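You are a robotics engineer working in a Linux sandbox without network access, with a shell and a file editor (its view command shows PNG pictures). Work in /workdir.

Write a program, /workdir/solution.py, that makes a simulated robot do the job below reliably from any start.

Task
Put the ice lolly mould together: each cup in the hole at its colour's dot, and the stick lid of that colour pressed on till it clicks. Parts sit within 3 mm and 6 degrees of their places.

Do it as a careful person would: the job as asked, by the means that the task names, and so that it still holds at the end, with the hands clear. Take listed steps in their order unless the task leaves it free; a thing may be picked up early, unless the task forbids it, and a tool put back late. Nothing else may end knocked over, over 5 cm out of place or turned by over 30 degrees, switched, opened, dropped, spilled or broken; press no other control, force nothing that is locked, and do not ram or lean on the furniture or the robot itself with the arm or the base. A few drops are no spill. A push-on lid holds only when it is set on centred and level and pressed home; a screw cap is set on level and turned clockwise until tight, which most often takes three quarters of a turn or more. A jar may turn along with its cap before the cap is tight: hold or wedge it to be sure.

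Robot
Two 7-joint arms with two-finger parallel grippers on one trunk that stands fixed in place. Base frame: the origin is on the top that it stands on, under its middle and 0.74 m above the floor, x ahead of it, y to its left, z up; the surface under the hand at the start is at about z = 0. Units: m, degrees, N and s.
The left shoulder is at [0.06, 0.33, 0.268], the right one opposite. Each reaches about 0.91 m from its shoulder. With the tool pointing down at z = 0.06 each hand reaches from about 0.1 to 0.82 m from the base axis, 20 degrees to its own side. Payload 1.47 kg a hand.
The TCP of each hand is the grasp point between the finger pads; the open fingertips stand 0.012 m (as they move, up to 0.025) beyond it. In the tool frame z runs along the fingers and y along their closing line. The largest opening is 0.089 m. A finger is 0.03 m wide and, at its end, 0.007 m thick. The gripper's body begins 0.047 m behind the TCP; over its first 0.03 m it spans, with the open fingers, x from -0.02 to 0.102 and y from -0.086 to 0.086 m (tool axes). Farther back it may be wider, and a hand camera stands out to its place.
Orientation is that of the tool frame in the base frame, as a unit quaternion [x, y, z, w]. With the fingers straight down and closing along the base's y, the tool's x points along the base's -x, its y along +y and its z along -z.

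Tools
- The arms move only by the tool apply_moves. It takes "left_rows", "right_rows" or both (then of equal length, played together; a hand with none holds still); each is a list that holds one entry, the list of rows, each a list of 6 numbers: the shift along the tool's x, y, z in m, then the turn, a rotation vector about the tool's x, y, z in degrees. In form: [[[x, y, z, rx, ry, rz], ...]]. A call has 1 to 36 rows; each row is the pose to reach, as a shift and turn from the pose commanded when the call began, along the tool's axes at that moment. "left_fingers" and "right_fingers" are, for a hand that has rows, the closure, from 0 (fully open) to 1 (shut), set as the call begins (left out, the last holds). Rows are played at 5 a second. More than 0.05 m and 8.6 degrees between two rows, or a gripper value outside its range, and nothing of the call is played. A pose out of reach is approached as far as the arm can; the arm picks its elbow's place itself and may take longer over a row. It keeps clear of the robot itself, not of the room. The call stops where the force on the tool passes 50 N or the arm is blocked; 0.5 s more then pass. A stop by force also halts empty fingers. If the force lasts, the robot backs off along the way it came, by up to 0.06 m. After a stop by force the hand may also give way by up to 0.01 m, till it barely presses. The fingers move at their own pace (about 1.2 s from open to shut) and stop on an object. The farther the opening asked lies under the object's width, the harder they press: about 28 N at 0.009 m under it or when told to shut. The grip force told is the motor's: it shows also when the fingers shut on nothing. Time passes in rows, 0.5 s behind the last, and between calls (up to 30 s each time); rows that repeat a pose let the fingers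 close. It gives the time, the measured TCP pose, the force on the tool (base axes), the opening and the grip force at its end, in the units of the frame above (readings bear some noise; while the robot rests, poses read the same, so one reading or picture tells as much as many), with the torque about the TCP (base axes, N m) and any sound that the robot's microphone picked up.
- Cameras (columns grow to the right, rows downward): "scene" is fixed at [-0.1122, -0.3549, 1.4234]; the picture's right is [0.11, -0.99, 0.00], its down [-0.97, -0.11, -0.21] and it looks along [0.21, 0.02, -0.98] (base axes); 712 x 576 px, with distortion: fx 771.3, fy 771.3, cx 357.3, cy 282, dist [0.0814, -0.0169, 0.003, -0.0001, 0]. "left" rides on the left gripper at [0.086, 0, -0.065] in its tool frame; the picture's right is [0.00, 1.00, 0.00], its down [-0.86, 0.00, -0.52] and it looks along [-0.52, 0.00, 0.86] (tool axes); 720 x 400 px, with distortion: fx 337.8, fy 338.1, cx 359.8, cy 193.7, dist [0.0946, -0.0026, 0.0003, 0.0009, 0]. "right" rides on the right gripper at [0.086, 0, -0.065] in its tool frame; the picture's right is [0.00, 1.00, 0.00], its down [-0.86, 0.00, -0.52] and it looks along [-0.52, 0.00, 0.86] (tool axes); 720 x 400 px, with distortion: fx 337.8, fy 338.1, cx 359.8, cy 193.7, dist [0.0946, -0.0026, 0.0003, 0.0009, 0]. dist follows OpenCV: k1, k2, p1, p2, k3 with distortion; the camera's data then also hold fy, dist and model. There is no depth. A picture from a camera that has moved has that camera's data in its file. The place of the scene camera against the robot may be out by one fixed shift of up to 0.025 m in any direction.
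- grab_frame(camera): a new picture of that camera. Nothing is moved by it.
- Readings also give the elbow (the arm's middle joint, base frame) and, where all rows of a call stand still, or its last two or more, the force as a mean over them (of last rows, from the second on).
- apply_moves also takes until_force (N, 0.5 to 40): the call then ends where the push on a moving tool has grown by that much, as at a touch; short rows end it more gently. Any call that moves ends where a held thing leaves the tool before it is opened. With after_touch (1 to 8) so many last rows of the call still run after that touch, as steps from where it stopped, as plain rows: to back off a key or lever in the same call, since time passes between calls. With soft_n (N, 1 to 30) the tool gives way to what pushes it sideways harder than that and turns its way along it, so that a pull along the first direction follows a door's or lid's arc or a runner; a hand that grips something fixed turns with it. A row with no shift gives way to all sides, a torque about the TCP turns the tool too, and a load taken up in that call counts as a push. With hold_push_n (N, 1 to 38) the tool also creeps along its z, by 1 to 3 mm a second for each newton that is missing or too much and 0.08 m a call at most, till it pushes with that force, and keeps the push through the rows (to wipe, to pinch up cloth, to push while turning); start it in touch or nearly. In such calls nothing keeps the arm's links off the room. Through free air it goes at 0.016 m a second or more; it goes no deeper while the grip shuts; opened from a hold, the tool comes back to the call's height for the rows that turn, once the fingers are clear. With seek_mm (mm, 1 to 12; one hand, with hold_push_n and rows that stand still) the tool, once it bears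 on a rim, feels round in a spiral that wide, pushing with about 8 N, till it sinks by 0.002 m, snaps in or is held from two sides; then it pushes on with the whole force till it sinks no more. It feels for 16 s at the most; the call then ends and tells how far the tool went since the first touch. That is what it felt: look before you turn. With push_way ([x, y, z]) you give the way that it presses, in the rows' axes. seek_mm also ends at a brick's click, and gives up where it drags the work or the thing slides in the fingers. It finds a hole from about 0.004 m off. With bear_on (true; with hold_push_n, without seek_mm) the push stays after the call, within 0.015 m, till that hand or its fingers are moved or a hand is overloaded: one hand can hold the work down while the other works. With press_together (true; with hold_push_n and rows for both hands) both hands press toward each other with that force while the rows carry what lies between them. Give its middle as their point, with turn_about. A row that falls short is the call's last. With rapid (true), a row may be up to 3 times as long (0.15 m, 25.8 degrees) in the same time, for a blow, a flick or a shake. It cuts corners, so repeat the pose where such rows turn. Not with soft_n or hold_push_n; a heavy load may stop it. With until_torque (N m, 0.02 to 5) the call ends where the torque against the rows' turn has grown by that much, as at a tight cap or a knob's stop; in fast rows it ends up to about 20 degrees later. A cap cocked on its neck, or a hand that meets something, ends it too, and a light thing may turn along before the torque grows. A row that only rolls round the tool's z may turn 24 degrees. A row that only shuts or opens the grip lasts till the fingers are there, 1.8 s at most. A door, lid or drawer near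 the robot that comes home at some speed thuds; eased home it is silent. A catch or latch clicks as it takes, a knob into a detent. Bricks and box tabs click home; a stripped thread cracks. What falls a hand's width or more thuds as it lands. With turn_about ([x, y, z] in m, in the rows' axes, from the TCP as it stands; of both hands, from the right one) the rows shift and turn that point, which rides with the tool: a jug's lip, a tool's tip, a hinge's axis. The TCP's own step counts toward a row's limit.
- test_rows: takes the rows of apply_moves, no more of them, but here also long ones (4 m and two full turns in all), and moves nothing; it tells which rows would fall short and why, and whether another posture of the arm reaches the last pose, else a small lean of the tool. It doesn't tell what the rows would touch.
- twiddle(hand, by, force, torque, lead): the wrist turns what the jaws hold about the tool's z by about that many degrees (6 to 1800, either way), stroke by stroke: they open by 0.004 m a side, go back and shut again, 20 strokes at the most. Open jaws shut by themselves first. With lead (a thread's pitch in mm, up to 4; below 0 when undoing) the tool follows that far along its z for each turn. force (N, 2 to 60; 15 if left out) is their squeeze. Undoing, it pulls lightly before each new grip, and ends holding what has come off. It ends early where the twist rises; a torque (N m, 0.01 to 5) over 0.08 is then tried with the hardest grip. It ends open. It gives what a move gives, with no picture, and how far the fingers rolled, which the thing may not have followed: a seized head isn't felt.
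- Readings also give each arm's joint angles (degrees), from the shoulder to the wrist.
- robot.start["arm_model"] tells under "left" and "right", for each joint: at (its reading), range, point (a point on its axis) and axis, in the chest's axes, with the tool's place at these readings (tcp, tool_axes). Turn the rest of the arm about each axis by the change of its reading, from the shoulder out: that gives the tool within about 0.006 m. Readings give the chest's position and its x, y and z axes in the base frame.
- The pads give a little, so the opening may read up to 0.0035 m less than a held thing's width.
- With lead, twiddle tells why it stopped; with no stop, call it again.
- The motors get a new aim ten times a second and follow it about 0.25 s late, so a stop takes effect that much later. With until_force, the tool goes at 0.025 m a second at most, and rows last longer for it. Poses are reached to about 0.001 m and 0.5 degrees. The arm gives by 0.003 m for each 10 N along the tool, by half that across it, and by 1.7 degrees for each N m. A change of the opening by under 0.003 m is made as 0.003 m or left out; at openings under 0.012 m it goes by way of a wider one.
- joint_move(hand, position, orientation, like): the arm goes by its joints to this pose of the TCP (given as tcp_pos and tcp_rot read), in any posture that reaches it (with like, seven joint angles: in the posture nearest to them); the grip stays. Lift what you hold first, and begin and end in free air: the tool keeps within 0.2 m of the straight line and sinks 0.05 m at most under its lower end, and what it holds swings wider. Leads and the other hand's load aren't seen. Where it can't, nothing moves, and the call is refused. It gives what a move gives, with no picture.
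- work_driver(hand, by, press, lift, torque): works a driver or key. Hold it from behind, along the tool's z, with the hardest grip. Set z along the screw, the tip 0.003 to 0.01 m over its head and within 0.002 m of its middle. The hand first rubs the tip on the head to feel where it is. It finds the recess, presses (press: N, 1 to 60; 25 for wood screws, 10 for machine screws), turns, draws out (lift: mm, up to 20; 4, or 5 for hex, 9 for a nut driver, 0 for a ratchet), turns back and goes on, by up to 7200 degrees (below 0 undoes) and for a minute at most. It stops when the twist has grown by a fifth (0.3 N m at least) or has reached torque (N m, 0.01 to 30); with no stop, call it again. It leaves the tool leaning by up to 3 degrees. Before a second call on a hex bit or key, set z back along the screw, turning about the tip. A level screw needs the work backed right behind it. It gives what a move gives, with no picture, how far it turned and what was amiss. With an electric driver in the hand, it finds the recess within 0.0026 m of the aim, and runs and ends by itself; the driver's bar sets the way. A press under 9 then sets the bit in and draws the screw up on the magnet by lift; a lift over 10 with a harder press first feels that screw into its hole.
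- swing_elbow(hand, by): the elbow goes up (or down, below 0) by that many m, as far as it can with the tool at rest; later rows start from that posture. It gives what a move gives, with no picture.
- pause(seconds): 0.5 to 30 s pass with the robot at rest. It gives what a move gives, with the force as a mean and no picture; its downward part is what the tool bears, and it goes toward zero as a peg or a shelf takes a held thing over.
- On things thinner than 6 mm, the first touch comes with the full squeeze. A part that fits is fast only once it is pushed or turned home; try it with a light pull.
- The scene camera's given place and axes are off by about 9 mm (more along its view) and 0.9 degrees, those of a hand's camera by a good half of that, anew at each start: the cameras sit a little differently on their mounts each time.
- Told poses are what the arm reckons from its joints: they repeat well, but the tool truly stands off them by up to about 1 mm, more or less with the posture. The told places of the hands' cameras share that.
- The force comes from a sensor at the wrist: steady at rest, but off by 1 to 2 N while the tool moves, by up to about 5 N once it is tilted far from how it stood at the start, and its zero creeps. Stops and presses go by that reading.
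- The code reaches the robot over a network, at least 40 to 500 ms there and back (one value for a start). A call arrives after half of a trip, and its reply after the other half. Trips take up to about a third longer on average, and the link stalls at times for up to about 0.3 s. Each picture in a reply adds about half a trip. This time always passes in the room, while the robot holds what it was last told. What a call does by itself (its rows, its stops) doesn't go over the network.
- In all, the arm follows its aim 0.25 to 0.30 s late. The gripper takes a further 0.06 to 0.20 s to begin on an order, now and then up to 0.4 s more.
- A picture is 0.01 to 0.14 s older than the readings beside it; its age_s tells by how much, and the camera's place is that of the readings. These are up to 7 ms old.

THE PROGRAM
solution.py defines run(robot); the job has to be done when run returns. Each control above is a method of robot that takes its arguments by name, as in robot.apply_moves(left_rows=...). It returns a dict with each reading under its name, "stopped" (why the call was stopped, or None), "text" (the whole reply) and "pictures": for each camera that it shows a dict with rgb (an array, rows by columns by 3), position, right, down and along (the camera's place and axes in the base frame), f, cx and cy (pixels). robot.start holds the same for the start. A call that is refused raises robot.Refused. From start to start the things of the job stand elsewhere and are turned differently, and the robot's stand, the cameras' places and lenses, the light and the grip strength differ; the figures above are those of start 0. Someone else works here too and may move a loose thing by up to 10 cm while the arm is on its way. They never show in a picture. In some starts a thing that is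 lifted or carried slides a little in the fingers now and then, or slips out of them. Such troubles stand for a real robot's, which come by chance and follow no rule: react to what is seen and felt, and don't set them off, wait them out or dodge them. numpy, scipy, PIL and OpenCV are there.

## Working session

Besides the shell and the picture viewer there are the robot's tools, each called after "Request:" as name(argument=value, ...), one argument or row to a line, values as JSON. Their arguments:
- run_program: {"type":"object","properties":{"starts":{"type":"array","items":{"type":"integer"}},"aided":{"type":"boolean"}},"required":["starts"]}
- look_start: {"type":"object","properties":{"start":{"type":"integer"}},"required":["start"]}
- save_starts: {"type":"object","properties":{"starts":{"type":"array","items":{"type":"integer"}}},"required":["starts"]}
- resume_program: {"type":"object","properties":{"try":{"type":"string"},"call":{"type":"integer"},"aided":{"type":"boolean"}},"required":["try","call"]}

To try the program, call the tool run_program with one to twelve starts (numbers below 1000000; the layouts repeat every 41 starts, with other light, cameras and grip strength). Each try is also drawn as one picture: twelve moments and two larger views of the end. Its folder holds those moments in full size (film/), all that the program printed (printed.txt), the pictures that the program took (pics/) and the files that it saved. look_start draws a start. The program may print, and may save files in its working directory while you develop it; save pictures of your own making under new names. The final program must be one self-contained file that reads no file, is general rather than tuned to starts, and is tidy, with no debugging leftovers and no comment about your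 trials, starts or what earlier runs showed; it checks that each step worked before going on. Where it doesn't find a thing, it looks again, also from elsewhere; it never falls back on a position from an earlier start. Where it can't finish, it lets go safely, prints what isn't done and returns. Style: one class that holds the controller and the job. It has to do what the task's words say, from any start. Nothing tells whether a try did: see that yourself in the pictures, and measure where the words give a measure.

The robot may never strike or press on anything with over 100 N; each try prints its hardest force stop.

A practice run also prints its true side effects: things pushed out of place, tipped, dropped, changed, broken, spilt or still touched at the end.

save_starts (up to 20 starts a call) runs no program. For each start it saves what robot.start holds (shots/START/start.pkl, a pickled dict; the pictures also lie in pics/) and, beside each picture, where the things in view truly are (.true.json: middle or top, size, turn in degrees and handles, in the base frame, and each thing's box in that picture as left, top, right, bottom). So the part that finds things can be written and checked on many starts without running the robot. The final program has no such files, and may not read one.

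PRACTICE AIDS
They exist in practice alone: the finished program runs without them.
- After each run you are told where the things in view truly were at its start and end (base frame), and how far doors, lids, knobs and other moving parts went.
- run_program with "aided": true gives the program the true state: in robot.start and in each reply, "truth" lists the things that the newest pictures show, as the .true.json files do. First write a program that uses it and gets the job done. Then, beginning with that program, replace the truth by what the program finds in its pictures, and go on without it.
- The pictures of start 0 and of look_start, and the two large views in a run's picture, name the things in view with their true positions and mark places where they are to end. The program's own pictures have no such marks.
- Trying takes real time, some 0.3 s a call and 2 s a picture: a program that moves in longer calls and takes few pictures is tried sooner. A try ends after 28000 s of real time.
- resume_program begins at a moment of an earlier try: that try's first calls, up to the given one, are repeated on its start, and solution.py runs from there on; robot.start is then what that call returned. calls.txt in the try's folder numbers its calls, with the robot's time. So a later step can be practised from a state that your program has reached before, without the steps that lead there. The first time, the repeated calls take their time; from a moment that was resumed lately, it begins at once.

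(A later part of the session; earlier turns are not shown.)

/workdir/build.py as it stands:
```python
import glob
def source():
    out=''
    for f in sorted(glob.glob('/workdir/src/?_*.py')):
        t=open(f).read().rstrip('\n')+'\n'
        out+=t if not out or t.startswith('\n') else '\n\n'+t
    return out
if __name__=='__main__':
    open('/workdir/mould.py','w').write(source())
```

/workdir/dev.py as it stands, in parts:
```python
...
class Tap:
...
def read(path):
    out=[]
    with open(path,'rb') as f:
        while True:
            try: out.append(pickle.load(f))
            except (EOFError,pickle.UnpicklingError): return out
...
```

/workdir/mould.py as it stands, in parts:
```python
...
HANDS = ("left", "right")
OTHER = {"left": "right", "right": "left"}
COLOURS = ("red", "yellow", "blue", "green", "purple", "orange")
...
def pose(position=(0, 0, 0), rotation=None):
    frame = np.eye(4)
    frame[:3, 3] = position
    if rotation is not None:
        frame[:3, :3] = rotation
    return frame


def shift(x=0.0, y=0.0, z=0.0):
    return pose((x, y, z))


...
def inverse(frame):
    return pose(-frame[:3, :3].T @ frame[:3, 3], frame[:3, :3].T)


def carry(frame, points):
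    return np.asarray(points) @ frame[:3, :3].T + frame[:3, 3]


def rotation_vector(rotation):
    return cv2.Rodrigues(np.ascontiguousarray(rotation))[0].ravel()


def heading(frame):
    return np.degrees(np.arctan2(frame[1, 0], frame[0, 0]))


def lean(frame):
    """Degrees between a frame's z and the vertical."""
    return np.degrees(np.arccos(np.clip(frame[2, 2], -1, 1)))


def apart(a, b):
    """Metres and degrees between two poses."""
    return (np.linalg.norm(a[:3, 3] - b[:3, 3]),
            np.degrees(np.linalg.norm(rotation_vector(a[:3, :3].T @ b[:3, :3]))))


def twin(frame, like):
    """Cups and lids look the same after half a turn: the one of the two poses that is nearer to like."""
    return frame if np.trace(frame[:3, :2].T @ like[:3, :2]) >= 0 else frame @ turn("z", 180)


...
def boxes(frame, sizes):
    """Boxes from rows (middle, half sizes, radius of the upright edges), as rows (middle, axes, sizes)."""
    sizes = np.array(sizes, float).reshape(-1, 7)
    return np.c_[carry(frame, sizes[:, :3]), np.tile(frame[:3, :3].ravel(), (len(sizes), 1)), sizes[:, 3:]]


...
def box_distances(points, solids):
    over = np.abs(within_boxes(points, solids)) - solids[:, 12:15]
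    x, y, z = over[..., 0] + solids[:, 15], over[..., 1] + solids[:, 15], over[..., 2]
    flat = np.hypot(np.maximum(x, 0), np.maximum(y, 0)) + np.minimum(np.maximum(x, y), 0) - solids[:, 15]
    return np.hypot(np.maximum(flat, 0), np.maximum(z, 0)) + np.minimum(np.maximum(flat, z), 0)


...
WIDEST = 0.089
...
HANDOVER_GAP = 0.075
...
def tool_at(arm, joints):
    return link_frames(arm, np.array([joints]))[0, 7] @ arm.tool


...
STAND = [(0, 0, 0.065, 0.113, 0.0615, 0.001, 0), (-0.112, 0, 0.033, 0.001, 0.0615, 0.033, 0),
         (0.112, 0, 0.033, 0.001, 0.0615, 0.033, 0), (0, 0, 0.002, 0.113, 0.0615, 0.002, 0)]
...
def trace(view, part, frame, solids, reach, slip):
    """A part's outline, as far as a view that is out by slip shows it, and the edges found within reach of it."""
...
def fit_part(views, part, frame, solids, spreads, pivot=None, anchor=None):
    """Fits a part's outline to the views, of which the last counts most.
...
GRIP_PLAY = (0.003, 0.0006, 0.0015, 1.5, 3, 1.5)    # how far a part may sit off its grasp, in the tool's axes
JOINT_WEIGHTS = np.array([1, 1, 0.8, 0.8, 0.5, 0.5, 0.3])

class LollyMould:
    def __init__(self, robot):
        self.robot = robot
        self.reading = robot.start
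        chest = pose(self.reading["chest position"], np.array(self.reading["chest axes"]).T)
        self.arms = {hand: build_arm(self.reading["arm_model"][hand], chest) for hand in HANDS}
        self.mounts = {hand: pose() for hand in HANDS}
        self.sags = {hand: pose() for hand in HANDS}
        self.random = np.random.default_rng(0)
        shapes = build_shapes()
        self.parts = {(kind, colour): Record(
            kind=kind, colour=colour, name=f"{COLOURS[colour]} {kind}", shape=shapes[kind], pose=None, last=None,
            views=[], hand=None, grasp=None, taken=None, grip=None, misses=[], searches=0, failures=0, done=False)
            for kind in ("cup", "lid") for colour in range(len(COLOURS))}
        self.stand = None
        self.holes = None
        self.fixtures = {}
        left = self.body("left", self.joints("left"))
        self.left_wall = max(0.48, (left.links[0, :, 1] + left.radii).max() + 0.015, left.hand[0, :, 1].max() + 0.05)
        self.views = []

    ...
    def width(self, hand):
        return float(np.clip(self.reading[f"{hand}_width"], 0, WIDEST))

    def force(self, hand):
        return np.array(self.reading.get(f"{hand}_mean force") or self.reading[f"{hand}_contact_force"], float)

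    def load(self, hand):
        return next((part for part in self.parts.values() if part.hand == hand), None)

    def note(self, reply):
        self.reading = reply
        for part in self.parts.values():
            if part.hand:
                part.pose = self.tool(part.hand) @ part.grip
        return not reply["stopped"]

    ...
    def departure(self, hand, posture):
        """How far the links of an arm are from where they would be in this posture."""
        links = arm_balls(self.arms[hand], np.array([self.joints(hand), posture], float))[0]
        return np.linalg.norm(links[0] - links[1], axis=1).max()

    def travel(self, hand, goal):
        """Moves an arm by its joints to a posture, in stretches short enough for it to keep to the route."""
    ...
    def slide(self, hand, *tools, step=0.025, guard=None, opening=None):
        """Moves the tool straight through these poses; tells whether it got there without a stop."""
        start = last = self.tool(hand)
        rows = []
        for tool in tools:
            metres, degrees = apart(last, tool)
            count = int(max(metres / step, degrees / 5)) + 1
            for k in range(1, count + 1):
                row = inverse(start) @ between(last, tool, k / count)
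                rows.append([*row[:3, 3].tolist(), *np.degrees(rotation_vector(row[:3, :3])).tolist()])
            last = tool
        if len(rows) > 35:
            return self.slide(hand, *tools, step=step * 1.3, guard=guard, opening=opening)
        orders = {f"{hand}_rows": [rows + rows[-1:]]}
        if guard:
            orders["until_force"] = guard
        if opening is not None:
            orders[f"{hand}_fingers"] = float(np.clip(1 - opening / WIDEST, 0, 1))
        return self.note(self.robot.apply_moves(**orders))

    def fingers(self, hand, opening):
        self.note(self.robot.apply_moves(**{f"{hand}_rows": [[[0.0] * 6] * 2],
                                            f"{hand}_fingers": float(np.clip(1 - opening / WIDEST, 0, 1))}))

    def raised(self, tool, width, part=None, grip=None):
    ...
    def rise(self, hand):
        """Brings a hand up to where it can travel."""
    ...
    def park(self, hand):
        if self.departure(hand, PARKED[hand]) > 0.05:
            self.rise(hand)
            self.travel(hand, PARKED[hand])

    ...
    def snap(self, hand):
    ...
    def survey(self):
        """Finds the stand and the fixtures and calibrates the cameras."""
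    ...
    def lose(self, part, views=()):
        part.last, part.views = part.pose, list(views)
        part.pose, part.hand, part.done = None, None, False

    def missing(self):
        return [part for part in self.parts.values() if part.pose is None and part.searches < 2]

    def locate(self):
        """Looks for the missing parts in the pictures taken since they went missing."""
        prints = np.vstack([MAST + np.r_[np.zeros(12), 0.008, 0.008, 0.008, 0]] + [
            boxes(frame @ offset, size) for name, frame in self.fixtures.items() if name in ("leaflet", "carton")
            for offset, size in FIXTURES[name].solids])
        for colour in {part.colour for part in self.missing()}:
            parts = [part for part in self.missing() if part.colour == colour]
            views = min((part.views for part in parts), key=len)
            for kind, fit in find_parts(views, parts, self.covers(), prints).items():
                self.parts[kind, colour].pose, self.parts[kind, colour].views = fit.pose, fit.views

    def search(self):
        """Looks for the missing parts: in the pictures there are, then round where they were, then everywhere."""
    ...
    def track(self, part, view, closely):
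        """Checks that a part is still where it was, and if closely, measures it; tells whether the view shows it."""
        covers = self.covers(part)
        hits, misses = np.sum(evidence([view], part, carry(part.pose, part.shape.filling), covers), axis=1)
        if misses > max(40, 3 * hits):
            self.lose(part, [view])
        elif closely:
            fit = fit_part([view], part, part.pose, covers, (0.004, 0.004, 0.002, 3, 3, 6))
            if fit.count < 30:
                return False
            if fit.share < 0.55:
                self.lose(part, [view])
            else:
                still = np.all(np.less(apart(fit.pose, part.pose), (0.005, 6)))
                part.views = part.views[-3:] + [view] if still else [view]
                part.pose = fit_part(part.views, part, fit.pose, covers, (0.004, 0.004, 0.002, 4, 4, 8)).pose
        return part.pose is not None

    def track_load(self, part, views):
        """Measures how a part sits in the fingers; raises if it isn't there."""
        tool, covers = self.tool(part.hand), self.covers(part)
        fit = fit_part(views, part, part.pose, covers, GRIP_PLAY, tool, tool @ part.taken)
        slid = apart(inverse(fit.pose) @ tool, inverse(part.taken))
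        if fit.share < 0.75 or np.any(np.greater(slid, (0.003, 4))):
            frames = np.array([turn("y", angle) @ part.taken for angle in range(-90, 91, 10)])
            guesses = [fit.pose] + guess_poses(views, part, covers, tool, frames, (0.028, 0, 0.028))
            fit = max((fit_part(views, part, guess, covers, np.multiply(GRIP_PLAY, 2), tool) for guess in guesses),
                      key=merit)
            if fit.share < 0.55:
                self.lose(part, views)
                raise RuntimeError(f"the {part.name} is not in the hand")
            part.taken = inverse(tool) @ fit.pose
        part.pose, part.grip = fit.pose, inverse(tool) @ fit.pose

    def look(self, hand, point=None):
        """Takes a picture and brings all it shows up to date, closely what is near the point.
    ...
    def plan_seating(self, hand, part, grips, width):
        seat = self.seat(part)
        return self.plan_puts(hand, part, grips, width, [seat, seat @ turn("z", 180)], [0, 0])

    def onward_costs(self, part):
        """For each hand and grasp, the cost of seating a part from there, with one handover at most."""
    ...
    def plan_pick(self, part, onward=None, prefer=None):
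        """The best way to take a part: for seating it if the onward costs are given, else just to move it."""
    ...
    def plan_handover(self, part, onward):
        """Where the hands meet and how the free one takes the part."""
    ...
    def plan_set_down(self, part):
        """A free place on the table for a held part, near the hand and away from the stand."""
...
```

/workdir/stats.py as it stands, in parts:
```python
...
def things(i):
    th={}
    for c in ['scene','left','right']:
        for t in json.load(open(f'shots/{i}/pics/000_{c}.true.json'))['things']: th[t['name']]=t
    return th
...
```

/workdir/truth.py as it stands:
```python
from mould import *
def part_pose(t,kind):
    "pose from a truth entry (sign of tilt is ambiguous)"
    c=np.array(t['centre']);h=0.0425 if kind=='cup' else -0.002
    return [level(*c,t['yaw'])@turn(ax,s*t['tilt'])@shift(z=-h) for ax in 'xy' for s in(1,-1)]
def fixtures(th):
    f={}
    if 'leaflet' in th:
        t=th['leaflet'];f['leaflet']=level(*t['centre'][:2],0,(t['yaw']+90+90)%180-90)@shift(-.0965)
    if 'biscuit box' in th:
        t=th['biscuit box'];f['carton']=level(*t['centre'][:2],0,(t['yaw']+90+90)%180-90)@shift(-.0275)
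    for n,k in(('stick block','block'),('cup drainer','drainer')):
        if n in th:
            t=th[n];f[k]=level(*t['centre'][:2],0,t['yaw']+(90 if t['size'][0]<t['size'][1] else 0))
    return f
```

```bash
cd /workdir; cat > src/g_job.py <<'E'

    # ------------------------------------------------------------ the steps of the job

    def middle(self, part):
        if part.pose is None:
            raise RuntimeError(f"the {part.name} is no longer where it was")
        return carry(part.pose, part.shape.middle)

    def hover(self, hand, posture):
        """Brings a hand to a posture from which it goes down; tells whether it was there already."""
        if self.departure(hand, posture) < 0.04 and apart(self.tool(hand), tool_at(self.arms[hand], posture))[1] < 20:
            return True
        self.park(OTHER[hand])
        self.rise(hand)
        self.travel(hand, posture)
        return False

    def take(self, hand, part, grasp):
        """Feels forward to a grasp and shuts the fingers; opens them again and raises if they don't hold the part."""
        tool, opening = part.pose @ grasp.tool, self.width(hand)
        self.slide(hand, tool @ shift(z=-0.03), tool, step=0.006, guard=4)
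        short = apart(self.tool(hand), tool)[0]
        if short < 0.004:
            self.fingers(hand, grasp.width - SQUEEZE)
        if short >= 0.004 or not self.gripping(hand) or abs(self.width(hand) - grasp.width + 0.0005) > 0.004:
            part.misses.append((hand, grasp))
            self.fingers(hand, opening)
            self.slide(hand, self.tool(hand) @ shift(z=short - 0.045), step=0.012)
            raise RuntimeError(f"the {hand} hand missed the {part.name}")
        # The pads draw the part to their middle; only its place along them is kept.
        off = inverse(self.tool(hand)) @ tool
        part.hand, part.grasp = hand, grasp
        part.taken = part.grip = shift(off[0, 3], 0, off[2, 3]) @ inverse(grasp.tool)
        part.pose = self.tool(hand) @ part.grip

    def pick(self, part, onward=None):
        plan = self.plan_pick(part, onward)
        for attempt in range(5):
            if self.hover(plan.hand, plan.above) and attempt:
                break
            self.fingers(plan.hand, plan.opening)
            self.look(plan.hand, self.middle(part))
            self.middle(part)
            plan = self.plan_pick(part, onward, plan)
        else:
            raise RuntimeError(f"no steady plan for taking the {part.name}")
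        hand, (tool, near, above) = plan.hand, plan.path
        self.slide(hand, above, opening=plan.opening)
        if not self.slide(hand, near, step=0.01, guard=6):
            part.misses.append((hand, plan.grasp))
            raise RuntimeError(f"the {hand} hand met something on its way to the {part.name}")
        self.look(hand, self.middle(part))
        if part.pose is None or np.any(np.greater(apart(part.pose @ plan.grasp.tool, tool), (0.006, 8))):
            raise RuntimeError(f"the {part.name} is no longer where it was")
        self.take(hand, part, plan.grasp)
        self.rise(hand)
        self.look(hand)

    def hand_over(self, part, onward):
        giver, taker = part.hand, OTHER[part.hand]
        self.park(taker)
        plan = self.plan_handover(part, onward)
        self.travel(giver, plan.meet)
        self.fingers(taker, plan.grasp.width + 0.018)
        self.travel(taker, plan.wait)
        planned, opening = part.pose, min(self.width(giver) + 0.02, WIDEST)
        views = [self.snap(giver)]
        self.track_load(part, views)
        try:
            for back in (HANDOVER_GAP, 0.04):
                if np.any(np.greater(apart(part.pose, planned), (0.007, 8))):
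                    raise RuntimeError(f"the {part.name} has slid in the fingers")
                self.slide(taker, part.pose @ plan.grasp.tool @ shift(z=-back), step=0.01, guard=6)
                views.append(self.snap(taker))
                fit = fit_part(views, part, part.pose, self.covers(part), (0.003, 0.003, 0.003, 2, 2, 2))
                part.grip = inverse(self.tool(giver)) @ fit.pose if fit.share > 0.55 else part.grip
                part.pose = self.tool(giver) @ part.grip
            self.take(taker, part, plan.grasp)
        except RuntimeError as trouble:
            print(trouble)
        free = OTHER[part.hand]
        self.fingers(free, opening if free == giver else self.width(free))
        self.slide(free, self.tool(free) @ shift(z=-HANDOVER_GAP * (1 if free == giver else 0.4)), step=0.012)
        self.park(free)
        self.look(part.hand)

    def let_go(self, part, frame):
        """Opens the fingers on a part that now rests at this pose, and leaves it."""
        hand = part.hand
        part.hand, part.pose, part.views = None, frame, []
        self.fingers(hand, self.width(hand) + 0.012)
        self.slide(hand, self.tool(hand) @ shift(z=-0.04), step=0.012)
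        self.rise(hand)
        self.look(hand, self.middle(part))

    def lower(self, part, frame, height, **manner):
        """Moves a held part to this height over a pose; gives the height at which it then is."""
        self.slide(part.hand, shift(z=height) @ twin(frame, part.pose) @ inverse(part.grip), **manner)
        return (part.pose - frame)[2, 3]

    def set_down(self, part):
        put = self.plan_set_down(part)
        self.hover(part.hand, put.above)
        self.lower(part, put.target, 0.02, step=0.01, guard=4)
        self.lower(part, put.target, -0.01, step=0.004, guard=3)
        self.let_go(part, part.pose)

    def press(self, hand, rest):
        """Presses down in stages, giving way sideways, till it clicks; then eases off. Tells whether it clicked."""
        clicked = False
        for _ in range(14):
            push = self.force(hand) - rest
            clicked = any(sound in str(self.reading.get("heard")) for sound in ("snap", "click"))
            if clicked or push[2] > 40:
                break
            self.slide(hand, shift(*0.00015 * push[:2], -0.0025) @ self.tool(hand))
        self.slide(hand, shift(*0.00015 * push[:2], 0.00045 * push[2]) @ self.tool(hand))
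        return clicked

    def insert(self, part):
        """Lowers a held part from over its seat into it; tells whether it went home."""
        hand, cup = part.hand, self.parts["cup", part.colour]
        clear = 0.067 if part is cup else 0.063
        self.lower(part, self.seat(part), clear, step=0.015)
        aim = self.tool(hand)
        self.look_at_seat(part)
        if np.any(np.greater(apart(shift(z=clear) @ twin(self.seat(part), part.pose) @ inverse(part.grip), aim),
                             (0.006, 6))):
            return False
        seat = twin(self.seat(part), part.pose)
        self.lower(part, seat, clear - 0.004)
        rest = self.force(hand)
        height = self.lower(part, seat, 0.015, step=0.005, guard=4)
        if height < 0.018:
            height = self.lower(part, seat, -0.005, step=0.0025, guard=3)
        if height > 0.0045:
            self.slide(hand, shift(z=clear - height) @ self.tool(hand), step=0.012)
            return False
        if part is not cup:
            part.clicked = self.press(hand, rest)
        part.done = part is cup or part.clicked
        self.let_go(part, seat)
        return True

    def look_at_seat(self, part):
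        """Measures a held part and its seat."""
        view, cup = self.look(part.hand), self.parts["cup", part.colour]
        if part is not cup:
            if not cup.done:
                raise RuntimeError(f"the {cup.name} is no longer in its hole")
            fit = fit_part([view], cup, cup.pose, self.covers(cup), (0.0015, 0.0015, 0.0003, 0.3, 0.3, 2.5),
                           anchor=twin(self.seat(cup), cup.pose))
            if fit.count > 30 and fit.share > 0.6:
                cup.pose = fit.pose

    def install(self, part):
        """Takes a part to its seat."""
        onward = self.onward_costs(part)
        self.pick(part, onward)
        looked = False
        for _ in range(10):
            put = next(self.plan_seating(part.hand, part, [part.grip], part.grasp.width), None)
            if not (part.grasp.final and put):
                self.hand_over(part, onward)
            elif not self.hover(part.hand, put.above) or not looked:
                self.look_at_seat(part)
                looked = True
            elif self.insert(part):
                return
            else:
                self.rise(part.hand)
                looked = False
        raise RuntimeError(f"the {part.name} did not go in")

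    def in_the_stand(self, part):
        envelope = boxes(self.stand, (0, 0, 0.07, *STAND[0][3:5], 0.07, 0))
        return box_distances(carry(part.pose, part.shape.skin), envelope).min() < 0

    def next_step(self):
        """The next part to work on, and whether it is only to be moved out of the stand."""
        steps = []
        for part in self.parts.values():
            if part.pose is not None and not part.done and part.failures < 6:
                ready = part.kind == "cup" or self.parts["cup", part.colour].done
                rank = list(ORDER[part.kind]).index(COLOURS[part.colour]) + 10 * (part.kind == "lid")
                if self.in_the_stand(part):
                    steps.append((part.failures // 2, rank - 100, part, not ready))
                elif ready:
                    steps.append((part.failures // 2, rank, part, False))
        return min(steps, key=lambda step: step[:2])[2:] if steps else None

    def recover(self):
        """Leaves both hands empty and over the things."""
        for hand in HANDS:
            if self.load(hand) and not self.gripping(hand):
                self.lose(self.load(hand))
            self.rise(hand)
        for hand in HANDS:
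            if self.load(hand):
                self.set_down(self.load(hand))

    def assemble(self):
        self.survey()
        while True:
            self.search()
            step = self.next_step()
            if step is None:
                return
            part, aside = step
            try:
                if aside:
                    self.pick(part)
                    self.set_down(part)
                else:
                    self.install(part)
            except RuntimeError as trouble:
                print(trouble)
                self.recover()
            part.failures += not part.done

    def run(self):
        try:
            self.assemble()
            for hand in HANDS:
                self.park(hand)
        except RuntimeError as trouble:
            print(trouble)
        undone = [part.name for part in self.parts.values() if not part.done]
        print("Not done: " + ", ".join(undone) if undone else "The mould is put together.")


def run(robot):
    LollyMould(robot).run()
E
python - <<'E'
p='src/d_control.py';s=open(p).read()
s=s.replace("""JOINT_WEIGHTS = np""","""SQUEEZE = 0.009         # how far under a part's width the fingers are told to shut
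ORDER = {"cup": ("red", "yellow", "blue", "green", "purple", "orange"),
         "lid": ("blue", "yellow", "red", "orange", "purple", "green")}
JOINT_WEIGHTS = np""").replace("failures=0, done=False)","failures=0,\n            clicked=False, done=False)")
s=s.replace("""        self.random = np""","""        self.openings_asked = {hand: WIDEST for hand in HANDS}
        self.random = np""")
s=s.replace("""    def force(self""","""    def gripping(self, hand):
        return self.width(hand) > self.openings_asked[hand] + 0.001

    def force(self""")
s=s.replace("""        if opening is not None:
            orders[f"{hand}_fingers"] = float(np.clip(1 - opening / WIDEST, 0, 1))
        return self.note(self.robot.apply_moves(**orders))

    def fingers(self, hand, opening):
        self.note(self.robot.apply_moves(**{f"{hand}_rows": [[[0.0] * 6] * 2],
                                            f"{hand}_fingers": float(np.clip(1 - opening / WIDEST, 0, 1))}))
""","""        if opening is not None:
            self.openings_asked[hand] = float(np.clip(opening, 0, WIDEST))
            orders[f"{hand}_fingers"] = 1 - self.openings_asked[hand] / WIDEST
        return self.note(self.robot.apply_moves(**orders))

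    def fingers(self, hand, opening):
        self.slide(hand, opening=opening)
""").replace("""        orders = {f"{hand}_rows": [rows + rows[-1:]]}""","""        orders = {f"{hand}_rows": [rows + rows[-1:] if rows else [[0.0] * 6] * 2]}""")
open(p,'w').write(s)
p='src/e_sight.py';s=open(p).read()
s=s.replace("""                self.parts[kind, colour].pose, self.parts[kind, colour].views = fit.pose, fit.views
""","""                part = self.parts[kind, colour]
                part.pose, part.views = fit.pose, fit.views
                part.done = self.seated(part)
""")
s=s.replace("""    def missing(self):""","""    def seated(self, part):
        seat = twin(self.seat(part), part.pose)
        middles = carry(part.pose, part.shape.middle) - carry(seat, part.shape.middle)
        return (part.kind == "cup" or part.clicked) and np.linalg.norm(middles) < 0.005 and apart(part.pose, seat)[1] < 8

    def missing(self):""")
s=s.replace("""            if fit.share < 0.55:
                self.lose(part, views)
                raise RuntimeError(f"the {part.name} is not in the hand")
""","""            if fit.share < 0.55:
                raise RuntimeError(f"the {part.name} can't be made out in the hand")
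""").replace("""        tool, covers = self.tool(part.hand), self.covers(part)
""","""        if not self.gripping(part.hand):
            self.lose(part, views)
            raise RuntimeError(f"the {part.name} has slipped out of the hand")
        tool, covers = self.tool(part.hand), self.covers(part)
""")
open(p,'w').write(s)
E
python build.py
cat > trace.py.tmp <<'E'
E
rm trace.py.tmp
cat > spy.py <<'E'
"development tracing of the controller against the truth"
from dev import *
from truth import *
import mould
def tname(p): return COLOURS[p.colour]+(' lolly cup' if p.kind=='cup' else ' stick lid')
def err(r,p):
    t=r.truth.get(tname(p))
    if p.pose is None or not t: return '%s'%(p.pose is not None and p.pose[:3,3].round(3))
    e=(carry(p.pose,(0,0,.0425 if p.kind=='cup' else -.002))-t['centre'])*1e3
    return 'e%s tilt %.1f/%d yaw %.1f'%(e.round(1),lean(p.pose),t['tilt'],(heading(p.pose)-t['yaw']+90)%180-90)
def spy(r,out):
    m=LollyMould(r);depth=[0];t0=time.time();m.log=lambda *a:print('%4d %6.1f'%(r.n,m.reading['time_s']),' '*depth[0],*a,file=out,flush=True)
    def wrap(name,after=None):
        f=getattr(m,name)
        def g(*a,**k):
            lab=name+' '+' '.join(x.name if hasattr(x,'name') else x if isinstance(x,str) else x.site if hasattr(x,'site') else '%.4f'%x if isinstance(x,float) else '' for x in a)
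            if not after: m.log(lab)
            depth[0]+=1
            try: v=f(*a,**k)
            except RuntimeError as e: depth[0]-=1;m.log('!!',lab,e);raise
            depth[0]-=1
            if after: m.log(lab,after(v,*a))
            return v
        setattr(m,name,g)
    for n in 'survey install hand_over set_down recover let_go lose insert'.split(): wrap(n)
    wrap('fit_mount',lambda v,*a:'%s n%d rms %.2f %s'%(v,len(m.fit.fun)//2-4,m.fit.fun.std(),(m.fit.x[:9]*1e3).round(1)))
    wrap('plan_pick',lambda v,p,*a:'%s %s @%.0f open %.3f cost %.1f %s'%(v.hand,v.grasp.site,180-lean(v.path[0]),v.opening,v.cost,err(r,p)))
    wrap('take',lambda v,h,p,g:'w %.4f %s F%s'%(m.width(h),err(r,p),m.force(h)))
    wrap('lower',lambda v,p,*a:'-> %.4f %s F%s M%s'%(v,m.reading['stopped'] or '',m.force(p.hand),m.reading[p.hand+'_moment']))
    wrap('press',lambda v,h,rest:'%s F%s'%(v,m.force(h)-rest))
    def tl(v,p,views):
        d=p.grip@p.grasp.tool;f=mould.last
        return 'n%d %.2f off %s %s doubt %s %s'%(f.count,f.share,(d[:3,3]*1e3).round(1),np.degrees(rotation_vector(d[:3,:3])).round(1),(f.doubt*(1e3,1e3,1e3,57,57,57))[::2].round(1),err(r,p))
    wrap('track_load',tl)
    def ls(v,p):
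        t=r.truth['lolly stand'];c=m.parts['cup',p.colour];f=mould.last
        return 'stand %s %.1f'%(((m.stand[:2,3]-t['centre'][:2])*1e3).round(1),(heading(m.stand)-t['yaw']+90)%180-90)+('' if c is p else ' cup n%d %.2f %s'%(f.count,f.share,err(r,c)))
    wrap('look_at_seat',ls)
    return m
if not hasattr(mould,'last'):
    mould.last=None;_f=mould.fit_part
    def fit(*a,**k): mould.last=_f(*a,**k);return mould.last
    mould.fit_part=fit
def main(robot,limit=None):
    t0=time.time();r=Tap(robot);m=spy(r,open('trace.txt','w'))
    if limit:
        f=m.next_step;m.next_step=lambda:None if sum(p.done for p in m.parts.values())>=limit else f()
    try: m.run()
    except Exception: traceback.print_exc(file=sys.stdout,limit=-4)
    print('real %.0f (robot %.0f) sim %.0f calls %d'%(time.time()-t0,r.spent,m.reading['time_s'],r.n))
E
cat > solution.py <<'E'
import sys;sys.path.insert(0,'/workdir')
from spy import main
def run(robot): main(robot,2)
E
python -c "import spy"
```

```text
(no output)
```

Request:
run_program(
  starts=[1,5],
  aided=true,
)

```text
start 1: the program ran to its end; ended at 221 s after 133 calls; force stops 0; side effects: none; picture: runs/013_start1/film.png
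truly, at the start (base frame, m): lolly stand middle [0.265, -0.26, 0.033], turned 36.0 degrees; red lolly cup middle [0.31, -0.038, 0.043], turned -45.0 degrees; blue lolly cup middle [0.501, 0.102, 0.043], turned -31.0 degrees; green lolly cup middle [0.454, -0.146, 0.043], turned -166.0 degrees; purple lolly cup middle [0.309, 0.105, 0.048], turned -87.0 degrees; orange lolly cup middle [0.17, -0.088, 0.043], turned -107.0 degrees; red stick lid middle [0.447, -0.478, 0.054], turned 126.0 degrees; yellow stick lid middle [0.349, -0.574, 0.053], turned -150.0 degrees; blue stick lid middle [0.109, -0.55, 0.02], turned 68.0 degrees; green stick lid middle [0.203, -0.451, 0.02], turned -2.0 degrees; purple stick lid middle [0.54, -0.619, 0.02], turned -29.0 degrees; orange stick lid middle [0.34, -0.442, 0.054], turned -89.0 degrees; stick block middle [0.341, -0.485, 0.028], turned -89.0 degrees; cup drainer middle [0.312, 0.062, 0.012], turned -87.0 degrees; leaflet middle [0.627, -0.262, 0.133], turned -96.0 degrees
truly, at the end (base frame, m): lolly stand middle [0.265, -0.26, 0.033], turned 36.0 degrees; red lolly cup middle [0.192, -0.275, 0.054], turned 36.0 degrees; yellow lolly cup middle [0.247, -0.235, 0.054], turned 37.0 degrees; blue lolly cup middle [0.501, 0.102, 0.043], turned -31.0 degrees; green lolly cup middle [0.454, -0.146, 0.043], turned -166.0 degrees; purple lolly cup middle [0.309, 0.105, 0.048], turned -87.0 degrees; orange lolly cup middle [0.17, -0.088, 0.043], turned -107.0 degrees; red stick lid middle [0.447, -0.478, 0.054], turned 126.0 degrees; yellow stick lid middle [0.349, -0.574, 0.053], turned -150.0 degrees; blue stick lid middle [0.109, -0.55, 0.02], turned 68.0 degrees; green stick lid middle [0.203, -0.451, 0.02], turned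 -2.0 degrees; purple stick lid middle [0.54, -0.619, 0.02], turned -29.0 degrees; orange stick lid middle [0.34, -0.442, 0.054], turned -89.0 degrees
Not done: blue cup, green cup, purple cup, orange cup, red lid, yellow lid, blue lid, green lid, purple lid, orange lid
real 233 (robot 196) sim 221 calls 133

start 5: the program ran to its end; ended at 273 s after 139 calls; force stops 0; side effects: none; picture: runs/013_start5/film.png
truly, at the start (base frame, m): lolly stand middle [0.282, 0.032, 0.033], turned 23.0 degrees; red lolly cup middle [0.354, 0.204, 0.048], turned -96.0 degrees; yellow lolly cup middle [0.192, 0.356, 0.015], turned -63.0 degrees; blue lolly cup middle [0.437, 0.39, 0.043], turned 7.0 degrees; green lolly cup middle [0.424, 0.198, 0.048], turned -96.0 degrees; orange lolly cup middle [0.196, 0.24, 0.043], turned -68.0 degrees; red stick lid middle [0.487, -0.202, 0.02], turned 40.0 degrees; yellow stick lid middle [0.376, -0.404, 0.02], turned 70.0 degrees; blue stick lid middle [0.252, -0.389, 0.02], turned 60.0 degrees; green stick lid middle [0.265, -0.157, 0.052], turned 106.0 degrees; purple stick lid middle [0.601, -0.194, 0.02], turned 164.0 degrees; orange stick lid middle [0.36, -0.133, 0.02], turned 80.0 degrees; stick block middle [0.34, -0.25, 0.028], turned -90.0 degrees; cup drainer middle [0.358, 0.247, 0.012], turned -96.0 degrees; leaflet middle [0.656, 0.118, 0.133], turned -88.0 degrees
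truly, at the end (base frame, m): lolly stand middle [0.282, 0.032, 0.033], turned 23.0 degrees; red lolly cup middle [0.208, 0.033, 0.054], turned 23.0 degrees; yellow lolly cup middle [0.192, 0.356, 0.015], turned -63.0 degrees; blue lolly cup middle [0.334, 0.087, 0.054], turned -157.0 degrees; green lolly cup middle [0.424, 0.198, 0.048], turned -96.0 degrees; purple lolly cup middle [0.232, 0.445, 0.043], turned 37.0 degrees; orange lolly cup middle [0.196, 0.24, 0.043], turned -68.0 degrees; red stick lid middle [0.487, -0.202, 0.02], turned 40.0 degrees; yellow stick lid middle [0.376, -0.404, 0.02], turned 70.0 degrees; blue stick lid middle [0.252, -0.389, 0.02], turned 60.0 degrees; green stick lid middle [0.265, -0.157, 0.052], turned 106.0 degrees; purple stick lid middle [0.601, -0.194, 0.02], turned 164.0 degrees; orange stick lid middle [0.36, -0.133, 0.02], turned 80.0 degrees
no hand gets at the yellow cup
no hand gets at the yellow cup
Not done: yellow cup, green cup, purple cup, orange cup, red lid, yellow lid, blue lid, green lid, purple lid, orange lid
real 273 (robot 235) sim 273 calls 139
```

```bash
cd /workdir; cat runs/013_start1/trace.txt runs/013_start5/trace.txt | cut -c1-200
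```

```text
   0    0.0  survey 
  57   78.6   fit_mount right  True n56 rms 0.28 [  1.7  -1.   11.4  -8.    0.2 -14.9  -2.6   6.2   0.6]
  74  101.9   fit_mount left  True n25 rms 0.16 [-4.9  0.1 15.6  7.1  1.3  7.8  3.6 10.8 -0.2]
  74  101.9  install red cup
  74  101.9   plan_pick red cup  right neck @15 open 0.044 cost 1.3 e[-0.4 -0.2 -0.6] tilt 0.4/0 yaw 0.1
  81  145.7   plan_pick red cup   right neck @15 open 0.044 cost 0.7 e[ 0.9 -0.2 -0.4] tilt 0.4/0 yaw 0.1
  86  154.3   take right red cup neck w 0.0255 e[ 1.6 -0.2 -0.2] tilt 0.3/0 yaw -0.1 F[ 0.6  -0.37 -0.03]
  89  157.6   track_load red cup  n76 0.94 off [ 0.1 -0.3 -0.1] [-0.8 -0.4  0.1] doubt [0.4 0.3 0.3] e[ 1.  -0.1  0.7] tilt 0.7/0 yaw -0.0
  92  160.5    track_load red cup  n76 0.93 off [ 0.1 -0.3  0.2] [-0.7 -0.2 -0.1] doubt [0.4 0.3 0.3] e[0.9 0.4 0.9] tilt 0.1/0 yaw 0.2
  92  160.5   look_at_seat red cup stand [ 0.7 -0. ] 0.2
  92  160.5   insert red cup
  93  162.4    lower red cup  0.0670 -> 0.0668  F[ 0.7  0.  -0.2] M[0.0, 0.09, -0.01]
  94  162.4     track_load red cup  n76 0.93 off [-0.2 -0.1  0.4] [-0.8 -0.1 -0.2] doubt [0.4 0.3 0.3] e[ 0.8 -0.   0.1] tilt 0.3/0 yaw -0.2
  94  162.4    look_at_seat red cup stand [ 0.7 -0.3] 0.2
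  95  163.5    lower red cup  0.0630 -> 0.0629  F[ 0.5 -0.5 -0.2] M[0.08, 0.06, -0.03]
  96  166.3    lower red cup  0.0150 -> 0.0150  F[ 0.1 -0.2 -0.5] M[0.03, 0.02, -0.01]
  97  168.5    lower red cup  -0.0050 -> 0.0005 stopped in row 8 (right hand): the force on the tool changed by as much as was asked; the commanded pose now lies on the row's line, as far along as the
  97  168.5    let_go red cup 
 102  173.9  install yellow cup
 102  173.9   plan_pick yellow cup  left neck @15 open 0.044 cost 0.8 e[ 0.2 -0.4 -2.9] tilt 0.6/0 yaw 1.3
 110  186.6   plan_pick yellow cup   left neck @15 open 0.044 cost 0.2 e[ 0.  -0.5 -0.7] tilt 0.5/0 yaw 1.5
 115  195.8   take left yellow cup neck w 0.0255 e[-0.1 -1.   0.1] tilt 0.5/0 yaw 0.4 F[-0.35 -1.01  0.17]
 118  200.1   track_load yellow cup  n78 0.90 off [0.2 0.3 0.5] [ 0.4 -0.8  0.3] doubt [0.4 0.3 0.3] e[ 0.1  0.2 -0.2] tilt 0.3/0 yaw 0.0
 121  204.3    track_load yellow cup  n78 0.93 off [-0.2 -0.1  0.9] [ 0.5 -0.9  0.8] doubt [0.4 0.3 0.3] e[-0.6 -0.5  0.3] tilt 0.1/1 yaw -1.2
 121  204.3   look_at_seat yellow cup stand [-0.4 -0.5] 0.3
 121  204.3   insert yellow cup
 122  206.2    lower yellow cup  0.0670 -> 0.0663  F[-0.3 -1.2  0. ] M[0.15, -0.09, -0.04]
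 123  206.2     track_load yellow cup  n77 0.93 off [-0.8  0.1  0.8] [ 0.6 -0.6  0.4] doubt [0.4 0.3 0.3] e[-1.3 -0.7 -0.1] tilt 0.3/1 yaw -0.4
 123  206.2    look_at_seat yellow cup stand [-0.6 -0.6] 0.3
 124  207.3    lower yellow cup  0.0630 -> 0.0636  F[ 0.  -0.7  0. ] M[0.08, -0.04, -0.04]
 125  210.1    lower yellow cup  0.0150 -> 0.0149  F[-0.4 -0.7  0. ] M[0.07, -0.08, -0.03]
 126  212.3    lower yellow cup  -0.0050 -> 0.0006 stopped in row 8 (left hand): the force on the tool changed by as much as was asked; the commanded pose now lies on the row's line, as far along as t
 126  212.3    let_go yellow cup 
   0    0.0  survey 
  61  104.6   fit_mount right  True n48 rms 0.14 [  1.4  -0.5   3.2   9.8  10.  -13.3  -3.6  -3.    1.8]
  79  135.7   fit_mount left  True n51 rms 0.16 [-1.2  0.7 -7.9  0.5  6.5  0.7  2.3 -2.4  0.1]
  79  135.7  install red cup
  79  135.7   plan_pick red cup  right neck @1 open 0.044 cost 0.2 e[-0.   0.3 -0.3] tilt 0.6/0 yaw 1.2
  87  182.2   plan_pick red cup   right neck @1 open 0.044 cost -0.4 e[-0.3  0.1 -0.4] tilt 0.5/0 yaw 0.6
  92  191.9   take right red cup neck w 0.0255 e[ 0.3  0.4 -0.6] tilt 1.0/0 yaw 0.7 F[0.04 0.29 0.51]
  95  195.7   track_load red cup  n59 0.92 off [ 0.9  0.1 -0.4] [ 0.8 -1.1 -0.1] doubt [0.5 0.4 0.4] e[-0.6  0.7  0.5] tilt 0.3/0 yaw -0.1
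  98  200.2    track_load red cup  n62 0.93 off [ 0.4 -0.1 -0.1] [ 0.7 -1.1 -0.1] doubt [0.5 0.3 0.4] e[ 0.2 -0.2  0.3] tilt 0.3/0 yaw 0.0
  98  200.2   look_at_seat red cup stand [ 0.4 -0.2] 0.1
  98  200.2   insert red cup
  99  202.6    lower red cup  0.0670 -> 0.0675  F[ 0.1  0.4 -0.3] M[-0.07, 0.02, 0.01]
 100  202.6     track_load red cup  n62 0.93 off [ 0.3 -0.1  0. ] [ 0.6 -1.2  0.1] doubt [0.5 0.3 0.4] e[-0.8 -0.1 -0.1] tilt 0.2/0 yaw -0.1
 100  202.6    look_at_seat red cup stand [ 0.3 -0.2] 0.0
 101  204.3    lower red cup  0.0630 -> 0.0626  F[ 0.   0.2 -0.2] M[-0.03, 0.0, 0.01]
 102  207.3    lower red cup  0.0150 -> 0.0148  F[ 0.   0.1 -0.2] M[-0.02, 0.0, 0.01]
 103  209.7    lower red cup  -0.0050 -> 0.0003 stopped in row 8 (right hand): the force on the tool changed by as much as was asked; the commanded pose now lies on the row's line, as far along as the
 103  209.7    let_go red cup 
 108  216.1  install yellow cup
 108  216.1   !! plan_pick yellow cup  no hand gets at the yellow cup
 108  216.1  !! install yellow cup no hand gets at the yellow cup
 108  216.1  recover 
 108  216.1  install yellow cup
 108  216.1   !! plan_pick yellow cup  no hand gets at the yellow cup
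 108  216.1  !! install yellow cup no hand gets at the yellow cup
 108  216.1  recover 
 108  216.1  install blue cup
 108  216.1   plan_pick blue cup  left neck @0 open 0.044 cost 0.0 e[-0.1  0.4 -1. ] tilt 0.1/0 yaw 0.4
 116  232.8   plan_pick blue cup   left neck @0 open 0.044 cost -0.6 e[ 0.   0.4 -0.5] tilt 0.2/0 yaw 0.3
 121  243.3   take left blue cup neck w 0.0255 e[ 0.2  0.9 -0.4] tilt 0.3/0 yaw -0.0 F[ 0.1  -0.28  0.06]
 124  247.1   track_load blue cup  n69 0.86 off [-0.2 -0.5  1. ] [-0.2 -0.1  2.4] doubt [0.5 0.4 0.4] e[ 0.2  1.2 -1.2] tilt 0.2/0 yaw -2.3
 127  251.7    track_load blue cup  n63 0.91 off [ 0.9 -0.5  0.3] [-0.1 -0.   0. ] doubt [0.5 0.4 0.4] e[-0.9 -0.9  0.1] tilt 0.0/0 yaw 0.4
 127  251.7   look_at_seat blue cup stand [ 0.2 -0.6] 0.0
 127  251.7   insert blue cup
 128  254.1    lower blue cup  0.0670 -> 0.0666  F[ 0.  -0.5 -0.2] M[0.08, 0.01, 0.01]
 129  254.1     track_load blue cup  n68 0.92 off [ 0.4 -0.5 -0.1] [-0.1 -0.1 -0.4] doubt [0.5 0.4 0.4] e[-0.  -0.9  0.5] tilt 0.0/0 yaw 0.8
 129  254.1    look_at_seat blue cup stand [ 0.5 -0.8] 0.0
 130  255.7    lower blue cup  0.0630 -> 0.0635  F[ 0.2 -0.3  0. ] M[0.05, 0.03, 0.01]
 131  258.6    lower blue cup  0.0150 -> 0.0153  F[ 0.  -0.4 -0.2] M[0.06, -0.01, 0.01]
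 132  261.2    lower blue cup  -0.0050 -> 0.0005 stopped in row 9 (left hand): the force on the tool changed by as much as was asked; the commanded pose now lies on the row's line, as far along as the
 132  261.2    let_go blue cup 
```

```bash
cd /workdir; sed -i 's/main(robot,2)/main(robot)/' solution.py; sed -i "s/m.reading\['stopped'\] or ''/'STOP' if m.reading['stopped'] else ''/" spy.py
```

```text
(no output)
```

Request:
run_program(
  starts=[1,5,0,3],
  aided=true,
)

```text
start 1: the program ran to its end; ended at 976 s after 628 calls; force stops 0; side effects: lolly lid orange is still touched; picture: runs/014_start1/film.png
truly, at the start (base frame, m): lolly stand middle [0.265, -0.26, 0.033], turned 36.0 degrees; red lolly cup middle [0.31, -0.038, 0.043], turned -45.0 degrees; blue lolly cup middle [0.501, 0.102, 0.043], turned -31.0 degrees; green lolly cup middle [0.454, -0.146, 0.043], turned -166.0 degrees; purple lolly cup middle [0.309, 0.105, 0.048], turned -87.0 degrees; orange lolly cup middle [0.17, -0.088, 0.043], turned -107.0 degrees; red stick lid middle [0.447, -0.478, 0.054], turned 126.0 degrees; yellow stick lid middle [0.349, -0.574, 0.053], turned -150.0 degrees; blue stick lid middle [0.109, -0.55, 0.02], turned 68.0 degrees; green stick lid middle [0.203, -0.451, 0.02], turned -2.0 degrees; purple stick lid middle [0.54, -0.619, 0.02], turned -29.0 degrees; orange stick lid middle [0.34, -0.442, 0.054], turned -89.0 degrees; stick block middle [0.341, -0.485, 0.028], turned -89.0 degrees; cup drainer middle [0.312, 0.062, 0.012], turned -87.0 degrees; leaflet middle [0.627, -0.262, 0.133], turned -96.0 degrees
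truly, at the end (base frame, m): lolly stand middle [0.265, -0.26, 0.033], turned 36.0 degrees; red lolly cup middle [0.191, -0.276, 0.054], turned 36.0 degrees; yellow lolly cup middle [0.247, -0.234, 0.054], turned 36.0 degrees; blue lolly cup middle [0.301, -0.194, 0.054], turned -143.0 degrees; green lolly cup middle [0.228, -0.325, 0.054], turned -144.0 degrees; purple lolly cup middle [0.283, -0.286, 0.054], turned -143.0 degrees; orange lolly cup middle [0.338, -0.245, 0.054], turned 36.0 degrees; red stick lid middle [0.191, -0.276, 0.087], turned -144.0 degrees; yellow stick lid middle [0.247, -0.234, 0.087], turned 38.0 degrees; blue stick lid middle [0.301, -0.194, 0.087], turned -142.0 degrees; green stick lid middle [0.203, -0.451, 0.02], turned -2.0 degrees; purple stick lid middle [0.54, -0.619, 0.02], turned -29.0 degrees; orange stick lid middle [0.28, -0.108, 0.157], turned -56.0 degrees; cup drainer middle [0.312, 0.062, 0.012], turned -87.0 degrees; leaflet middle [0.627, -0.262, 0.133], turned -96.0 degrees; stick block middle [0.341, -0.485, 0.028], turned -89.0 degrees
the blue lid has slid in the fingers
the yellow lid has slid in the fingers
the yellow lid has slid in the fingers
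the yellow lid has slid in the fingers
the yellow lid did not go in
the yellow lid has slid in the fingers
the orange lid did not go in
the orange lid can't be made out in the hand
no place to put the orange lid down
Not done: green lid, purple lid, orange lid
real 1296 (robot 1215) sim 976 calls 628

start 5: the program ran to its end; ended at 619 s after 347 calls; force stops 0; side effects: lolly lid blue is still touched; picture: runs/014_start5/film.png
truly, at the start (base frame, m): lolly stand middle [0.282, 0.032, 0.033], turned 23.0 degrees; red lolly cup middle [0.354, 0.204, 0.048], turned -96.0 degrees; yellow lolly cup middle [0.192, 0.356, 0.015], turned -63.0 degrees; blue lolly cup middle [0.437, 0.39, 0.043], turned 7.0 degrees; green lolly cup middle [0.424, 0.198, 0.048], turned -96.0 degrees; orange lolly cup middle [0.196, 0.24, 0.043], turned -68.0 degrees; red stick lid middle [0.487, -0.202, 0.02], turned 40.0 degrees; yellow stick lid middle [0.376, -0.404, 0.02], turned 70.0 degrees; blue stick lid middle [0.252, -0.389, 0.02], turned 60.0 degrees; green stick lid middle [0.265, -0.157, 0.052], turned 106.0 degrees; purple stick lid middle [0.601, -0.194, 0.02], turned 164.0 degrees; orange stick lid middle [0.36, -0.133, 0.02], turned 80.0 degrees; stick block middle [0.34, -0.25, 0.028], turned -90.0 degrees; cup drainer middle [0.358, 0.247, 0.012], turned -96.0 degrees; leaflet middle [0.656, 0.118, 0.133], turned -88.0 degrees
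truly, at the end (base frame, m): lolly stand middle [0.282, 0.032, 0.033], turned 23.0 degrees; red lolly cup middle [0.208, 0.033, 0.054], turned 23.0 degrees; blue lolly cup middle [0.334, 0.087, 0.054], turned 26.0 degrees; green lolly cup middle [0.233, -0.024, 0.054], turned 23.0 degrees; purple lolly cup middle [0.294, 0.003, 0.054], turned 23.0 degrees; orange lolly cup middle [0.357, 0.03, 0.054], turned 23.0 degrees; red stick lid middle [0.487, -0.202, 0.02], turned 40.0 degrees; yellow stick lid middle [0.376, -0.404, 0.02], turned 70.0 degrees; blue stick lid middle [0.412, -0.106, 0.22], turned -153.0 degrees; green stick lid middle [0.265, -0.157, 0.052], turned 106.0 degrees; purple stick lid middle [0.601, -0.194, 0.02], turned 164.0 degrees; orange stick lid middle [0.36, -0.133, 0.02], turned 80.0 degrees; stick block middle [0.34, -0.25, 0.028], turned -90.0 degrees; leaflet middle [0.656, 0.118, 0.133], turned -88.0 degrees; cup drainer middle [0.358, 0.247, 0.012], turned -96.0 degrees
no hand gets at the yellow cup
no hand gets at the yellow cup
the right hand missed the blue lid
the blue lid has slid in the fingers
the blue lid has slid in the fingers
the blue lid has slid in the fingers
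the blue lid has slid in the fingers
the blue lid has slid in the fingers
the blue lid has slid in the fingers
the blue lid did not go in
no place to put the blue lid down
Not done: yellow cup, red lid, yellow lid, blue lid, green lid, purple lid, orange lid
real 761 (robot 695) sim 619 calls 347

start 0: the program ran to its end; ended at 1129 s after 695 calls; force stops 0; side effects: lolly lid red is still touched; picture: runs/014_start0/film.png
truly, at the start (base frame, m): lolly stand middle [0.326, -0.311, 0.033], turned -56.0 degrees; red lolly cup middle [0.205, -0.097, 0.048], turned -89.0 degrees; yellow lolly cup middle [0.172, 0.085, 0.043], turned 8.0 degrees; blue lolly cup middle [0.274, -0.01, 0.048], turned -89.0 degrees; green lolly cup middle [0.373, -0.052, 0.043], turned 28.0 degrees; purple lolly cup middle [0.318, 0.103, 0.043], turned 136.0 degrees; orange lolly cup middle [0.135, -0.098, 0.048], turned -89.0 degrees; red stick lid middle [0.456, -0.554, 0.02], turned 117.0 degrees; yellow stick lid middle [0.284, -0.71, 0.02], turned 66.0 degrees; blue stick lid middle [0.079, -0.591, 0.02], turned 132.0 degrees; green stick lid middle [0.022, -0.482, 0.02], turned -141.0 degrees; purple stick lid middle [0.354, -0.635, 0.054], turned -10.0 degrees; orange stick lid middle [0.29, -0.507, 0.054], turned -90.0 degrees; leaflet middle [0.579, -0.313, 0.133], turned -96.0 degrees; biscuit box middle [0.65, 0.23, 0.055], turned -82.0 degrees; cup drainer middle [0.205, -0.054, 0.012], turned -89.0 degrees
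truly, at the end (base frame, m): lolly stand middle [0.326, -0.311, 0.033], turned -56.0 degrees; red lolly cup middle [0.314, -0.237, 0.054], turned -57.0 degrees; yellow lolly cup middle [0.352, -0.294, 0.054], turned 124.0 degrees; blue lolly cup middle [0.39, -0.35, 0.054], turned -55.0 degrees; orange lolly cup middle [0.339, -0.385, 0.054], turned 124.0 degrees; red stick lid middle [0.413, -0.209, 0.244], turned -18.0 degrees; yellow stick lid middle [0.352, -0.294, 0.087], turned -55.0 degrees; blue stick lid middle [0.429, 0.008, 0.03], turned -90.0 degrees; green stick lid middle [0.022, -0.482, 0.02], turned -141.0 degrees; purple stick lid middle [0.354, -0.635, 0.054], turned -10.0 degrees; orange stick lid middle [0.29, -0.507, 0.054], turned -90.0 degrees; leaflet middle [0.579, -0.313, 0.133], turned -96.0 degrees; cup drainer middle [0.205, -0.054, 0.012], turned -89.0 degrees; stick block middle [0.29, -0.55, 0.028], turned -90.0 degrees
the right hand missed the blue lid
the right hand missed the blue lid
the right hand missed the blue lid
the blue lid has slid in the fingers
the blue lid can't be made out in the hand
the right hand missed the blue lid
the left arm refused a move: it found no way there; nothing moved
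the right hand missed the red lid
the right hand missed the red lid
the red lid has slid in the fingers
the right hand missed the red lid
the right hand missed the red lid
the left hand missed the red lid
the left hand missed the red lid
the red lid did not go in
no place to put the red lid down
Not done: red lid, blue lid, green lid, purple lid, orange lid
real 1455 (robot 1365) sim 1129 calls 695

start 3: the program ran to its end; ended at 675 s after 355 calls; force stops 0; side effects: none; picture: runs/014_start3/film.png
truly, at the start (base frame, m): lolly stand middle [0.362, 0.064, 0.033], turned -3.0 degrees; red lolly cup middle [0.405, 0.238, 0.043], turned 110.0 degrees; yellow lolly cup middle [0.335, 0.391, 0.048], turned -94.0 degrees; blue lolly cup middle [0.475, 0.381, 0.048], turned -94.0 degrees; green lolly cup middle [0.475, 0.193, 0.043], turned 63.0 degrees; purple lolly cup middle [0.405, 0.386, 0.048], turned -94.0 degrees; orange lolly cup middle [0.193, 0.188, 0.043], turned -110.0 degrees; red stick lid middle [0.435, -0.052, 0.02], turned -142.0 degrees; yellow stick lid middle [0.248, -0.251, 0.054], turned -94.0 degrees; blue stick lid middle [0.142, -0.23, 0.054], turned -139.0 degrees; green stick lid middle [0.1, 0.003, 0.02], turned -14.0 degrees; purple stick lid middle [0.318, -0.256, 0.054], turned -94.0 degrees; orange stick lid middle [0.237, -0.061, 0.02], turned 83.0 degrees; cup drainer middle [0.402, 0.343, 0.012], turned -94.0 degrees; stick block middle [0.251, -0.208, 0.028], turned -94.0 degrees; leaflet middle [0.644, 0.054, 0.133], turned -94.0 degrees
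truly, at the end (base frame, m): lolly stand middle [0.362, 0.064, 0.033], turned -3.0 degrees; red lolly cup middle [0.295, 0.098, 0.054], turned -3.0 degrees; yellow lolly cup middle [0.364, 0.094, 0.054], turned -4.0 degrees; blue lolly cup middle [0.432, 0.092, 0.054], turned 178.0 degrees; green lolly cup middle [0.292, 0.035, 0.054], turned 176.0 degrees; purple lolly cup middle [0.36, 0.033, 0.054], turned -3.0 degrees; orange lolly cup middle [0.429, 0.03, 0.054], turned 177.0 degrees; red stick lid middle [0.435, -0.052, 0.02], turned -142.0 degrees; yellow stick lid middle [0.466, -0.362, 0.031], turned 140.0 degrees; blue stick lid middle [0.432, 0.092, 0.087], turned 178.0 degrees; green stick lid middle [0.1, 0.003, 0.02], turned -14.0 degrees; purple stick lid middle [0.318, -0.256, 0.054], turned -94.0 degrees; orange stick lid middle [0.237, -0.061, 0.02], turned 83.0 degrees; stick block middle [0.252, -0.208, 0.028], turned -94.0 degrees; leaflet middle [0.644, 0.054, 0.133], turned -94.0 degrees
the yellow lid has slid in the fingers
the yellow lid has slid in the fingers
the yellow lid has slid in the fingers
the yellow lid did not go in
the left arm was stopped: stopped (left hand): the held thing left the tool; the commanded pose is now the measured one
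Not done: red lid, yellow lid, green lid, purple lid, orange lid
real 822 (robot 755) sim 675 calls 355
```

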